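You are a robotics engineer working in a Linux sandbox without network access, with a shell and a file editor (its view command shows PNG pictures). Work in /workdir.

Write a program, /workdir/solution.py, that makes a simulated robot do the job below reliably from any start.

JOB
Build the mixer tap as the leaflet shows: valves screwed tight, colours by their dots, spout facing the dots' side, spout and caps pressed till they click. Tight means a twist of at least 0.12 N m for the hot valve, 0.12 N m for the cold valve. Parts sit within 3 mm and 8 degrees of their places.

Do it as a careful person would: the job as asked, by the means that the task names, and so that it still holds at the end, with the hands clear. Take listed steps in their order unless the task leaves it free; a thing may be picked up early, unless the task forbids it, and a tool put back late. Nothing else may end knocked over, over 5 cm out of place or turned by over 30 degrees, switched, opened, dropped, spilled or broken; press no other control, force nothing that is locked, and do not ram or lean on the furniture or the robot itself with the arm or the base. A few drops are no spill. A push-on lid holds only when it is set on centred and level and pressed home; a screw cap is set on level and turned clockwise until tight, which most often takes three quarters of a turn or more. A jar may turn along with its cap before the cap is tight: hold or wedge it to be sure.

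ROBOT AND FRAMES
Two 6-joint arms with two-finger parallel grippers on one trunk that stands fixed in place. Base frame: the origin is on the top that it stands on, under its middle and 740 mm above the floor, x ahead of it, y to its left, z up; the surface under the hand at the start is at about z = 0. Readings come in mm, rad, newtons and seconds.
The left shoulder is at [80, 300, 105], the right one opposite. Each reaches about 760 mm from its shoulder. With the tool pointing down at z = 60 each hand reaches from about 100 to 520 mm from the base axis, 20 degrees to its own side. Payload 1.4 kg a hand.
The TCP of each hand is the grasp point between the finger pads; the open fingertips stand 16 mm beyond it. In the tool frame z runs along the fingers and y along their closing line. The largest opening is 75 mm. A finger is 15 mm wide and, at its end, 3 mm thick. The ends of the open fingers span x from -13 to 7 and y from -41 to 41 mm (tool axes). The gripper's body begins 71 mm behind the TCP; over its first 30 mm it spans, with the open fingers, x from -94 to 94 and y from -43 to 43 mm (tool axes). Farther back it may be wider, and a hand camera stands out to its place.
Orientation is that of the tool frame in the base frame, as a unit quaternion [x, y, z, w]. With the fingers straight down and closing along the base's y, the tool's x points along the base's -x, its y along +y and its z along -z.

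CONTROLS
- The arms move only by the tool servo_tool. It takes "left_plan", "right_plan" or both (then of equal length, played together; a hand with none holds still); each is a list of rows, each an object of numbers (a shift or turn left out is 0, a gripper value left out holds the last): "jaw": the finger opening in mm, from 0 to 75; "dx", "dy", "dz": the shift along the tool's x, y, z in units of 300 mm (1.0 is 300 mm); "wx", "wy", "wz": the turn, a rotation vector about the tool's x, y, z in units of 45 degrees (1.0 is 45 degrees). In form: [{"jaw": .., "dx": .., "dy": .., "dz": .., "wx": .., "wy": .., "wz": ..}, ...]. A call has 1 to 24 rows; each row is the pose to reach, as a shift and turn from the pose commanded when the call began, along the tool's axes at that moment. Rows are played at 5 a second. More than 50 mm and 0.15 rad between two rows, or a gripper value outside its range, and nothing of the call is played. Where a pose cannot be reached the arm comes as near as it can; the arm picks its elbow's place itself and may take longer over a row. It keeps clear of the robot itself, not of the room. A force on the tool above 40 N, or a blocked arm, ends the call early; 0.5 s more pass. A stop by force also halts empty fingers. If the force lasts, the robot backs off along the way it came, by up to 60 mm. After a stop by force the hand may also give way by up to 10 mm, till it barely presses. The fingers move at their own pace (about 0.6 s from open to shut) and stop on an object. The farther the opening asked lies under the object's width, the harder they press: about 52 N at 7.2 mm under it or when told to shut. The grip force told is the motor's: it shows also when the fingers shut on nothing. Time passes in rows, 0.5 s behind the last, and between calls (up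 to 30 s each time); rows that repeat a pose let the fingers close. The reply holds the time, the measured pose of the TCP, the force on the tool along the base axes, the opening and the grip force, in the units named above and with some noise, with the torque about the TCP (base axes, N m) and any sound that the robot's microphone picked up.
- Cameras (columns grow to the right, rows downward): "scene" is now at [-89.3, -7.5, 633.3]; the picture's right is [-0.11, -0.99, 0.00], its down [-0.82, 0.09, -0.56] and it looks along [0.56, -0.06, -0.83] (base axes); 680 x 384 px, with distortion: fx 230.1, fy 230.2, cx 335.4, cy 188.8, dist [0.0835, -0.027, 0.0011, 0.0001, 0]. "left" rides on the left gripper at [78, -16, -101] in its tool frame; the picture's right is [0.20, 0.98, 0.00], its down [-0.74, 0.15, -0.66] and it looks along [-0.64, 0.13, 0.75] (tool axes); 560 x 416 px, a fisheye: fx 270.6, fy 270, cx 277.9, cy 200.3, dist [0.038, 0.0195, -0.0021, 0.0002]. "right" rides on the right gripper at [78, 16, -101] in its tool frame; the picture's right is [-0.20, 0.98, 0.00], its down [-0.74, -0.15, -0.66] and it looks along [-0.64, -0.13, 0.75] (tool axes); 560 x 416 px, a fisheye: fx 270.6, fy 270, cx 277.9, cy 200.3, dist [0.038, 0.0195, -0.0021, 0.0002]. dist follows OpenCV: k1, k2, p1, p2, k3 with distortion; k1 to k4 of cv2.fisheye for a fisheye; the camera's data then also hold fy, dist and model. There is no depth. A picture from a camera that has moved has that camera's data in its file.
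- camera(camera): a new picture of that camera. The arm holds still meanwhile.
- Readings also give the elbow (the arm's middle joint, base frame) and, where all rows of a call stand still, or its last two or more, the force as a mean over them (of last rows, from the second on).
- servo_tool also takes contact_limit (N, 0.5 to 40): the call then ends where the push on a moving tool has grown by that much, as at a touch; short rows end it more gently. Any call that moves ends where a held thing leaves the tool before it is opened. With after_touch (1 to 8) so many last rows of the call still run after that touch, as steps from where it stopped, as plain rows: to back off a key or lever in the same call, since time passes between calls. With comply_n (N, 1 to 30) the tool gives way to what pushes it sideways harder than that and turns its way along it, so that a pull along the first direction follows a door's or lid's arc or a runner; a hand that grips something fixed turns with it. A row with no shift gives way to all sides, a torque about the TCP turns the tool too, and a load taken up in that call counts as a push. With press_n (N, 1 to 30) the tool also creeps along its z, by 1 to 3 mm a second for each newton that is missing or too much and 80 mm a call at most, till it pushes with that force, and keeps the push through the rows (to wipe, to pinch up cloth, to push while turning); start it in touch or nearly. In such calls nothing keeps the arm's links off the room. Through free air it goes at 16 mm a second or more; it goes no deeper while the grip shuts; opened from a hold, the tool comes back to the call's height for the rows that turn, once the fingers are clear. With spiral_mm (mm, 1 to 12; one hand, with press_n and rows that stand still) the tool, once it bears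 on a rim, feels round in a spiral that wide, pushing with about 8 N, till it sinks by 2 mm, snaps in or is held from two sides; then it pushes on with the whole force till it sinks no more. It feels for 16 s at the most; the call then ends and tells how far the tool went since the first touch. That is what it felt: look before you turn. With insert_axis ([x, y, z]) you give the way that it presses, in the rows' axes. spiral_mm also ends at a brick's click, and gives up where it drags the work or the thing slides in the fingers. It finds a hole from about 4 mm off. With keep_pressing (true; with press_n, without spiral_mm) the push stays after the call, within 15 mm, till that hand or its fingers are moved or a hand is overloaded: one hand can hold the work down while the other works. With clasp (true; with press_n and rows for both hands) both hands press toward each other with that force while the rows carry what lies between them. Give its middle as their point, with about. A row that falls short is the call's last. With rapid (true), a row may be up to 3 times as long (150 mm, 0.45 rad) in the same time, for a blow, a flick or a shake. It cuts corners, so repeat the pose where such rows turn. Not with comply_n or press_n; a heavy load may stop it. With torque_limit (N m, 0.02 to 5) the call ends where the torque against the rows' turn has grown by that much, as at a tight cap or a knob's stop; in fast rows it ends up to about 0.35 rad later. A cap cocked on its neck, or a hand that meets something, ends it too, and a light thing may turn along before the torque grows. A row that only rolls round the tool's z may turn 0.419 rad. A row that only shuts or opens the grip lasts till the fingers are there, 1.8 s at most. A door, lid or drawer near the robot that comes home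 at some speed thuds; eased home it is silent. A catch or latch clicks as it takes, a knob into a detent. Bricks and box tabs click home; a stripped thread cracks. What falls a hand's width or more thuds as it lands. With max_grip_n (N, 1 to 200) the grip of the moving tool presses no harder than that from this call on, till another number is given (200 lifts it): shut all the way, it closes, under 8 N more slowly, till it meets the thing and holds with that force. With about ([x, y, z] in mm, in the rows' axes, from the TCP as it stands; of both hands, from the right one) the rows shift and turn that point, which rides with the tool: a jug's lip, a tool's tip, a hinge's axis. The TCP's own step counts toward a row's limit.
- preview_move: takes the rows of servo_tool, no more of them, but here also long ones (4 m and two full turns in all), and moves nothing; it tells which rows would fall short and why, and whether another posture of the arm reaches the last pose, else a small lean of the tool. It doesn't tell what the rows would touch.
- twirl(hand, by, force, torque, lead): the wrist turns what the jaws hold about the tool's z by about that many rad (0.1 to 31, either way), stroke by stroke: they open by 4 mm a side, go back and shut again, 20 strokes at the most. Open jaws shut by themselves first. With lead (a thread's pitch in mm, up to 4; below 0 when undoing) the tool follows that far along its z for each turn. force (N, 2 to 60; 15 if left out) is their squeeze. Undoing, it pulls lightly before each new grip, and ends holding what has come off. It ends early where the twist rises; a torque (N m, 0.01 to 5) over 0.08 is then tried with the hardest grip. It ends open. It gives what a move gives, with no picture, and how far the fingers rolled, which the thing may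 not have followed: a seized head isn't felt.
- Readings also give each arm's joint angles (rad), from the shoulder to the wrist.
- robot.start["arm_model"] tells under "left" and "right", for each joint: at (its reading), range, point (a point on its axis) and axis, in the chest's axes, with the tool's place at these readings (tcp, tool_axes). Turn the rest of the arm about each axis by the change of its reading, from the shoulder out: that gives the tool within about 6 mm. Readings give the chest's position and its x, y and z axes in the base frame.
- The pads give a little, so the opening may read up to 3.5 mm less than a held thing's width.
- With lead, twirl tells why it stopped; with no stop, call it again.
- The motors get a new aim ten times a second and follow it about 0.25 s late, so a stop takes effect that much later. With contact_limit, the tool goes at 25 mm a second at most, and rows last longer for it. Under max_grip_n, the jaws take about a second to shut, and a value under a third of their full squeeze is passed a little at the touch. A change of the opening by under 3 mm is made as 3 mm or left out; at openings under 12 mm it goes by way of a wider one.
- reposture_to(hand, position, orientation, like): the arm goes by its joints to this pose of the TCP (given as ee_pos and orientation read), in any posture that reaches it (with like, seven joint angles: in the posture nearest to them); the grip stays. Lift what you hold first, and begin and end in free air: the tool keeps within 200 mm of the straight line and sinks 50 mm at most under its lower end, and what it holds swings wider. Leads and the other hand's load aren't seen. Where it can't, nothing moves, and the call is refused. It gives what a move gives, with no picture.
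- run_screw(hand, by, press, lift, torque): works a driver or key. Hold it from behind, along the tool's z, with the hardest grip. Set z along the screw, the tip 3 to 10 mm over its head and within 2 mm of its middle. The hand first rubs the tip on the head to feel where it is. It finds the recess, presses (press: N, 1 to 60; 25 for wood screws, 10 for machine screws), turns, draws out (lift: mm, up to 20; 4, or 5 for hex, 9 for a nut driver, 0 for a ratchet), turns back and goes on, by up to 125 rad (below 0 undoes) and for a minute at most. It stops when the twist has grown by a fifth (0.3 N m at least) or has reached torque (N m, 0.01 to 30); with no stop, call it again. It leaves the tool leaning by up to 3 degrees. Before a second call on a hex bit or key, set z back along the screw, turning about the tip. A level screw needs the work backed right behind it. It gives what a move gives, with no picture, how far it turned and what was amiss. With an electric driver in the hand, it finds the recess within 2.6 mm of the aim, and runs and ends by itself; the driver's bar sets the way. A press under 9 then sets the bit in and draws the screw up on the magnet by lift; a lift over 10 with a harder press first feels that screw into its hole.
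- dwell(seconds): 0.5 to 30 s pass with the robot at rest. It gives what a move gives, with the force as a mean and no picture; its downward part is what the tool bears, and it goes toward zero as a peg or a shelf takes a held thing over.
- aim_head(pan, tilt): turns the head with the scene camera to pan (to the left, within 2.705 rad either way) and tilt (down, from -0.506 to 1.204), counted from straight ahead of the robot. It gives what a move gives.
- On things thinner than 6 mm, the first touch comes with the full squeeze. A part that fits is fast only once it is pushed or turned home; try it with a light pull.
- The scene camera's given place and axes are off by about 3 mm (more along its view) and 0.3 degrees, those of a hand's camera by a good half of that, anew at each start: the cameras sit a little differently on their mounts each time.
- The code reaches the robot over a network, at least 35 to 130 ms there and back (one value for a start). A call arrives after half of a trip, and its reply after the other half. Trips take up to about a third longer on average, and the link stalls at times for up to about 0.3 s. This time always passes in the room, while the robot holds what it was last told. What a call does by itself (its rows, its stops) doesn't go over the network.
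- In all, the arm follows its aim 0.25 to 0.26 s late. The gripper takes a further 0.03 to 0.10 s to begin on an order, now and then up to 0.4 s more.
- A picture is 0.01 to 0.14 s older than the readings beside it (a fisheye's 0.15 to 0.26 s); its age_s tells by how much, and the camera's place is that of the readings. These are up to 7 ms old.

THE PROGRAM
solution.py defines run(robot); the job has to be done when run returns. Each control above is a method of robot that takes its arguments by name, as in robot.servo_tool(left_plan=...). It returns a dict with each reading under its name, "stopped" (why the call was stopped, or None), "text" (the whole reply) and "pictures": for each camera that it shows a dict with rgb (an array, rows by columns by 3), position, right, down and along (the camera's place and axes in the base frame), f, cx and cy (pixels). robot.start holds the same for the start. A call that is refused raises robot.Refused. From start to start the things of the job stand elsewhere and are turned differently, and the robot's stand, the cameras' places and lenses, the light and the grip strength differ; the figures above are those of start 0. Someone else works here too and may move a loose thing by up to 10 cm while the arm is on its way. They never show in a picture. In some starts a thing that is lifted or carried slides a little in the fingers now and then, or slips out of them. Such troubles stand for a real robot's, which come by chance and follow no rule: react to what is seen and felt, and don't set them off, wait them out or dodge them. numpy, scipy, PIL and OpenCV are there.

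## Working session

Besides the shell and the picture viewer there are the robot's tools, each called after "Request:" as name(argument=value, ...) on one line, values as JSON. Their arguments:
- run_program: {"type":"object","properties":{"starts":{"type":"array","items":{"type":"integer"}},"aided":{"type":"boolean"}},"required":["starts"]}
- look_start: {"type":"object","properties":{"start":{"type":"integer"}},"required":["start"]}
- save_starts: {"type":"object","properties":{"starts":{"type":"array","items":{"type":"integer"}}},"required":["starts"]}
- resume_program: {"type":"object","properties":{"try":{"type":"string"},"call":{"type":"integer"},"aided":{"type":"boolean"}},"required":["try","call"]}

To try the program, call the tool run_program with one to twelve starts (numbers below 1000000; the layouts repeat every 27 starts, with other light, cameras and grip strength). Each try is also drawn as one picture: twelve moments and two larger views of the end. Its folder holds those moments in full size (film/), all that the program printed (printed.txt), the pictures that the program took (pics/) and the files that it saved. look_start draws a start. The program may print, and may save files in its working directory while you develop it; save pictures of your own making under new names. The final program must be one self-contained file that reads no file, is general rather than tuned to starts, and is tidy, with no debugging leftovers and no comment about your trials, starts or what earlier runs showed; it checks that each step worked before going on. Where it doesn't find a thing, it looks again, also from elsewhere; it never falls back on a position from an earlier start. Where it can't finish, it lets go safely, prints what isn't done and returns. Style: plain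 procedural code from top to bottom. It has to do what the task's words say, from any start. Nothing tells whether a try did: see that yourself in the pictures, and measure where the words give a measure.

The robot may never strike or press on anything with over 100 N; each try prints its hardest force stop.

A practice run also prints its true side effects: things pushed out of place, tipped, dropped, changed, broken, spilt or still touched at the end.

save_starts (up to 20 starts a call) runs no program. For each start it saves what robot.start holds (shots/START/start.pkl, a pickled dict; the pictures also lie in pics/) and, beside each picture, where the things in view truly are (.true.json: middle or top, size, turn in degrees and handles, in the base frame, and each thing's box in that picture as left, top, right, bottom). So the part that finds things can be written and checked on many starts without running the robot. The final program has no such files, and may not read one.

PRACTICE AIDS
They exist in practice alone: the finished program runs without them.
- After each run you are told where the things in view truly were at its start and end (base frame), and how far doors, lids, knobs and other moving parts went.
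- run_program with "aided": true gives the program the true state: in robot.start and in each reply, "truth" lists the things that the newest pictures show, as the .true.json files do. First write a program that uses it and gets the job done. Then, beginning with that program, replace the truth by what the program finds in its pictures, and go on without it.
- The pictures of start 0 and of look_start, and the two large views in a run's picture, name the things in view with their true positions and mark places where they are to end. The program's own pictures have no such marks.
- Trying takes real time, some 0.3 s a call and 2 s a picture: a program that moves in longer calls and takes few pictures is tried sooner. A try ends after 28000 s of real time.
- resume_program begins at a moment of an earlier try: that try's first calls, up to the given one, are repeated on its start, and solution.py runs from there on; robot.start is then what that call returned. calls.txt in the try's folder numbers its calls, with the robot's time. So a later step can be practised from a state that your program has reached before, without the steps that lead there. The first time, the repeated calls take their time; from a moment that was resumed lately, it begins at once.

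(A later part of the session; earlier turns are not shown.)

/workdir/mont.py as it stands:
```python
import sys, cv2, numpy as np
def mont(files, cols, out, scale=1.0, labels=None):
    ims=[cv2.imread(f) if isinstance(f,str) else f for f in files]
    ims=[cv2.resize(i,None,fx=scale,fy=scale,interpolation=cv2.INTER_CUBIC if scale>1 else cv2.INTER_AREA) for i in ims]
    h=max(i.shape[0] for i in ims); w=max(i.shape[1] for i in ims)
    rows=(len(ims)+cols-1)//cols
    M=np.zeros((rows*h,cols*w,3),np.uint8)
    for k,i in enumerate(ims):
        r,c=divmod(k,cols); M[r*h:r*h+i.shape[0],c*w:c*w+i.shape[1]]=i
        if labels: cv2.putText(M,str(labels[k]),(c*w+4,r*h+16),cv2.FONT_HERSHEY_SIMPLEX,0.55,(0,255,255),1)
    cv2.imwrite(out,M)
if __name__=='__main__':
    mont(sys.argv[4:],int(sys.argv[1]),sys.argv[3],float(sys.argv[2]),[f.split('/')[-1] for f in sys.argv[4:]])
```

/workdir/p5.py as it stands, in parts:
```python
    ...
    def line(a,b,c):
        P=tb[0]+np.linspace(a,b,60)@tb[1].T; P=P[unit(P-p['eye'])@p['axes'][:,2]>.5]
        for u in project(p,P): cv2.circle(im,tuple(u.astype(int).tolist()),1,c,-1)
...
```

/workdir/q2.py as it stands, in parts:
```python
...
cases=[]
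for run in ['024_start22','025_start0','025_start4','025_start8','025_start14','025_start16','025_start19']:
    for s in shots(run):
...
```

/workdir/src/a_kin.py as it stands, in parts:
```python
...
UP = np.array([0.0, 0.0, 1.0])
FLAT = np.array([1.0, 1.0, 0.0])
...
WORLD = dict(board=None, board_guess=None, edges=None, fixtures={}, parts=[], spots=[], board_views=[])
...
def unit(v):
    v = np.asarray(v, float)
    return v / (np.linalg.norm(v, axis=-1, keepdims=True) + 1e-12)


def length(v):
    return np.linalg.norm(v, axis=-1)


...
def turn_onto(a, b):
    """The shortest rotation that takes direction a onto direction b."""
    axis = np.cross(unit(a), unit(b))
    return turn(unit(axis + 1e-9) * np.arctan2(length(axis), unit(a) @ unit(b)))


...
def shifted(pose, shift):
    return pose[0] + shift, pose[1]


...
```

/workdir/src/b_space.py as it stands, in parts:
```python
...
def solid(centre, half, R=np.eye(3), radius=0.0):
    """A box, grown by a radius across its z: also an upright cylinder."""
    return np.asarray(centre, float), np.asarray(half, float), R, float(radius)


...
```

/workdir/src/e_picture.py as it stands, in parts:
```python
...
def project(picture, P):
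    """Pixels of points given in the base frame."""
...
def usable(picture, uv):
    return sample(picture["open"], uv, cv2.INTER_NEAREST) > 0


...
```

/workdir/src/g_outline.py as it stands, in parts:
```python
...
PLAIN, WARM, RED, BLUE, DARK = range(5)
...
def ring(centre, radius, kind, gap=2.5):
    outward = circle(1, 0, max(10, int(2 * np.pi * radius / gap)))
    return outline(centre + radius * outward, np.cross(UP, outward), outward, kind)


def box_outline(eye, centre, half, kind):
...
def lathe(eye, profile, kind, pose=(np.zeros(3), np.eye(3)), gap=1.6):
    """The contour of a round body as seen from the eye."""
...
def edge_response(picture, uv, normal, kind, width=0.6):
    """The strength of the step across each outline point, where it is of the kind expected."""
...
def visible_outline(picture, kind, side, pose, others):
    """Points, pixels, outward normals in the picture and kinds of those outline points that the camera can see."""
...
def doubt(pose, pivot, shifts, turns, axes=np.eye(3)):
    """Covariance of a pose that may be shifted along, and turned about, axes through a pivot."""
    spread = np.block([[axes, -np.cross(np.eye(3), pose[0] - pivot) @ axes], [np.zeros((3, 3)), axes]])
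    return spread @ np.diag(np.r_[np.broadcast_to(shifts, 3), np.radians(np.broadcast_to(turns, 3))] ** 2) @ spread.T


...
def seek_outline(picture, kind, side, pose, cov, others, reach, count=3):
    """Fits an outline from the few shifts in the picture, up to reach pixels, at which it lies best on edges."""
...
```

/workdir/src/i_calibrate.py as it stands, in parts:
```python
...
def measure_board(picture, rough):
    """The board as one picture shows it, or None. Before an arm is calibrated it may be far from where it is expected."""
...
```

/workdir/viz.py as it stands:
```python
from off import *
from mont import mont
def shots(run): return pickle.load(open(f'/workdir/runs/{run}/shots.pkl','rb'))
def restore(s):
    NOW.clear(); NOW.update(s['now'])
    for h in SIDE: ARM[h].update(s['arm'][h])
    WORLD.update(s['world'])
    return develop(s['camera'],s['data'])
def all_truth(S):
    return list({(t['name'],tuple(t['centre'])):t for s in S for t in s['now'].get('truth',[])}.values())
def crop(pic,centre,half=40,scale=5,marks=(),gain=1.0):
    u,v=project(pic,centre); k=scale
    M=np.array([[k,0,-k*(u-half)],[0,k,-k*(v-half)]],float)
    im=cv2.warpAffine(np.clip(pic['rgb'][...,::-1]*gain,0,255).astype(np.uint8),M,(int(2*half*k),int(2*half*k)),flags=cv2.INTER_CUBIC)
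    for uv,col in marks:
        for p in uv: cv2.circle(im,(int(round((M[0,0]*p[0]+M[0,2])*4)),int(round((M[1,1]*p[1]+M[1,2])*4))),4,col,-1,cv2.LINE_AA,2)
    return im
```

View /workdir/v/a.png

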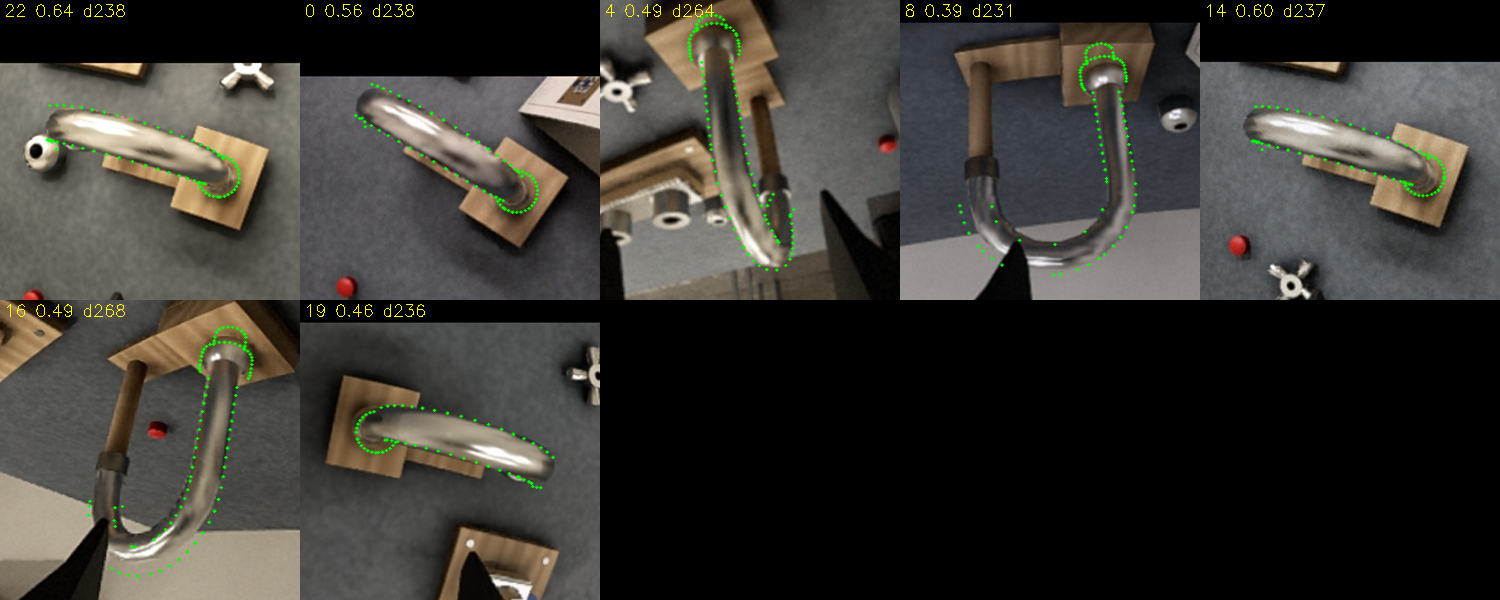

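```bash
cd /workdir && cat > q3.py <<'E'
from viz import *
import off
ims=[]
G=dict(half=[30,30,13],plate=[20,42,3.5],py=-68)
old=off.outline_of
def new(kind,side,eye):
    if kind=='stand':
        return np.vstack([box_outline(eye,G['half'][2]*UP,G['half'],WARM),box_outline(eye,np.array([0,G['py'],G['plate'][2]]),G['plate'],WARM),lathe(eye,[(7,8),(80,8)],WARM,(np.array([0,-94.,0]),np.eye(3)),3)])
    return old(kind,side,eye)
off.outline_of=new
for run in ['025_start8','025_start16','025_start4']:
    for s in shots(run):
        if s['tag']!='spout': continue
        pic=restore(s); st=WORLD['fixtures']['stand']; sp=[p for p in WORLD['parts'] if p['kind']=='spout'][0]['pose']
        st=(sp[0]*FLAT,sp[1])
        f=seek_outline(pic,'stand',None,st,doubt(st,st[0],[5,5,2],[.5,.5,2]),[],14)
        print(f['share'],f['pose'][0],sp[0])
        a=visible_outline(pic,'stand',None,f['pose'],[])[1]; b=visible_outline(pic,'spout',None,shifted(f['pose'],7*UP),[])[1]
        ims.append(crop(pic,f['pose'][0]+f['pose'][1]@[0,-45,75],125,2.6,[(a,(0,255,0)),(b[::2],(255,0,255))],1.3))
mont(ims,3,'v/a.png')
E
python3 q3.py
```

```text
0.519331866119384 [ 634.65 -273.86    0.46] [ 630.47 -274.53    7.5 ]
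0.5918855722922491 [645.38 156.99  -0.27] [640.  151.5   7.5]
0.4504300017831672 [ 163.76 -149.59    0.41] [ 160.  -151.5    7.5]
```

View /workdir/v/a.png

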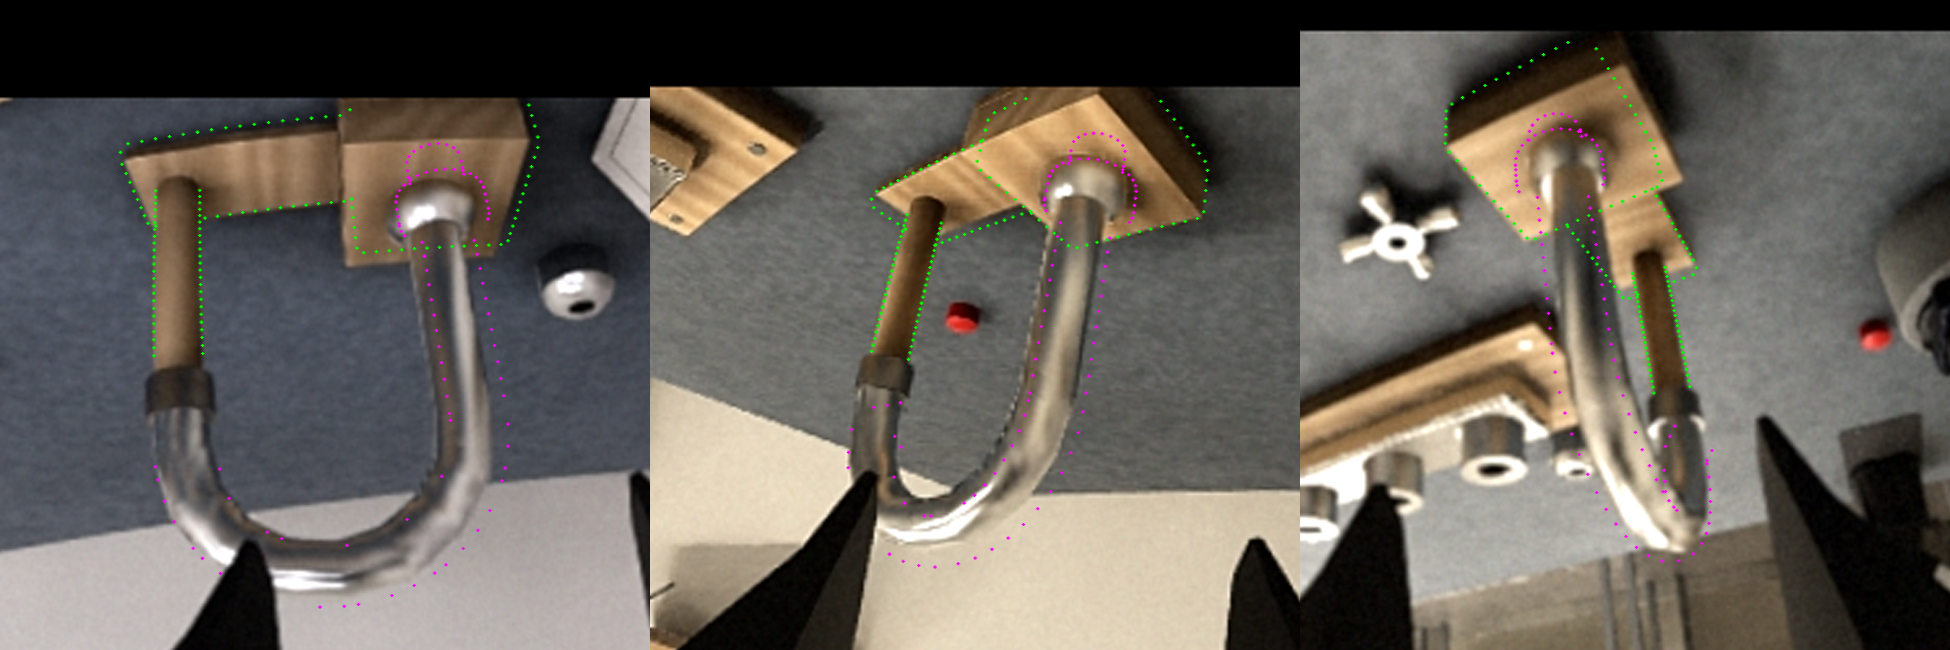

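```bash
cd /workdir && cat > q4.py <<'E'
from viz import *
import off
views=[]
for run in ['024_start22','025_start0','025_start4','025_start8','025_start14','025_start16']:
    S=shots(run)
    for s in S:
        if s['tag']!='calib': continue
        s=dict(s,arm=S[-1]['arm'],world=S[-1]['world']); pic=restore(s); f=measure_board(pic,False)
        if not f: continue
        B=f['pose']; pic=dict(pic,eye=(pic['eye']-B[0])@B[1],axes=B[1].T@pic['axes']); pic.pop('stuff')
        views.append(pic)
print(len(views))
I=np.eye(3)
def stand(p,eye):
    x,y,hx,hy,h,pw,ph,pe,d,r=p; o=np.array([x,y,0]); e=eye-o
    R=np.vstack([box_outline(e,h/2*UP,[hx,hy,h/2],WARM),box_outline(e,np.array([0,-(hy+pe)/2,ph/2]),[pw,(pe-hy)/2,ph/2],WARM),lathe(e,[(ph,r),(75,r)],WARM,(np.array([0,-d,0]),I),4)])
    R[:,:3]+=o; return R,[solid(o+h/2*UP,[hx-.5,hy-.5,h/2-.5])]
def block(p,eye):
    x,y,hx,hy,h,d,r=p; o=np.array([x,y,0]); e=eye-o
    R=np.vstack([box_outline(e,h/2*UP,[hx,hy,h/2],WARM)]+[ring(np.array([k*d,0,h]),r,DARK) for k in(-1,1)]); R[:,:3]+=o; return R,[]
def spout(p,eye):
    x,y,a,zc,r,rb,z1,z2,ro,z3,z4=p; o=np.array([x,y,0]); e=eye-o
    arc=np.array([[0,a*np.cos(t)-a,zc+a*np.sin(t)] for t in np.linspace(0,np.pi,13)]); line=np.vstack([[0,0,z2+4],arc,[0,-2*a,z4]])
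    R=[lathe(e,[(0,r),(length(b-c),r)],PLAIN,(c,turn_onto(UP,b-c)),4) for c,b in zip(line,line[1:])]
    R+=[lathe(e,[(z1,0),(z1,rb),(z2,rb),(z2+4,r)],PLAIN),lathe(e,[(z3,0),(z3,ro),(z4,ro),(z4,r)],PLAIN,(np.array([0,-2*a,0]),I))]
    R=np.vstack(R); R[:,:3]+=o; return R,[]
def score(fn,p,V,w):
    t=0
    for pic in V:
        R,_=fn(p,pic['eye']); P=R[:,:3]; uv=project(pic,P)
        al,ou=(project(pic,P+.05*R[:,i:i+3])-uv for i in(3,6)); n=unit(al[:,::-1]*[-1,1]); n*=np.where((n*ou).sum(1)<0,-1,1)[:,None]
        t+=np.minimum(edge_response(pic,uv,n,R[:,9],w),.6).mean()
    return t/len(V)
def fit(fn,p,c):
    p=np.array(p,float); V=sorted([v for v in views if usable(v,project(v,np.array(c,float))[None])[0]],key=lambda v:length(v['eye']-c))[:22]
    for w,st in((2.5,2),(1.6,1),(1.0,.5),(.7,.25)):
        best=score(fn,p,V,w)
        for rnd in range(3):
            ch=False
            for i in range(len(p)):
                for sg in(1,-1):
                    while True:
                        q=p.copy(); q[i]+=sg*st; s=score(fn,q,V,w)
                        if s>best: best,p,ch=s,q,True
                        else: break
            if not ch: break
        print(fn.__name__,len(V),w,p,round(best,3),flush=True)
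    return p,V
out={}
out['stand']=fit(stand,[200,150,30,30,28,20,7,108,90,8],[200,110,30])[0]
out['block']=fit(block,[-247,88,70,27.5,26,37,9.5],[-247,88,26])[0]
out['spout'],V=fit(spout,[200,150,45,112,9,15,28,38,11,82,95],[200,110,90])
ims=[]
for pic in V[:6]:
    ims.append(crop(pic,np.array([200,105,85.]),110*250/length(pic['eye']-[200,105,85]),1,[])); 
    h=110*250/length(pic['eye']-[200,105,85])
    ims[-1]=crop(pic,np.array([200,105,85.]),h,250/h,[(project(pic,stand(out['stand'],pic['eye'])[0][:,:3]),(0,255,0)),(project(pic,spout(out['spout'],pic['eye'])[0][::2,:3]),(255,0,255))],1.3)
mont(ims,3,'v/a.png')
E
time python3 q4.py
```

```text
97
stand 22 2.5 [200. 152.  34.  28.  26.  18.   9. 106.  92.   8.] 0.284
stand 22 1.6 [200. 152.  35.  28.  26.  19.   7. 107.  92.   8.] 0.256
stand 22 1.0 [200.  152.   35.   28.5  26.   19.    6.5 106.5  92.    8. ] 0.219
stand 22 0.7 [200.   151.25  35.    29.    26.    19.     6.25 106.5   91.25   8.  ] 0.182
block 22 2.5 [-249.    90.    78.    29.5   26.    39.    11.5] 0.46
block 22 1.6 [-249.    90.    78.    29.5   26.    39.    11.5] 0.439
block 22 1.0 [-248.5   90.    77.    29.5   26.5   39.5   11. ] 0.395
block 22 0.7 [-249.25   89.75   74.25   29.5    26.5    39.5    10.75] 0.364
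spout 22 2.5 [200. 150.  45. 110.   9.  11.  28.  32.   9.  84.  97.] 0.373
spout 22 1.6 [200. 150.  45. 111.   9.  10.  29.  30.   9.  84.  99.] 0.338
spout 22 1.0 [199.5 149.5  45.  111.5   9.    7.   29.5  30.    8.5  84.5  99.5] 0.292
spout 22 0.7 [199.5  149.75  45.   111.75   9.     7.    29.75  30.     8.75  84.75  99.75] 0.247
real	0m46.492s
user	0m43.783s
sys	0m0.826s
```

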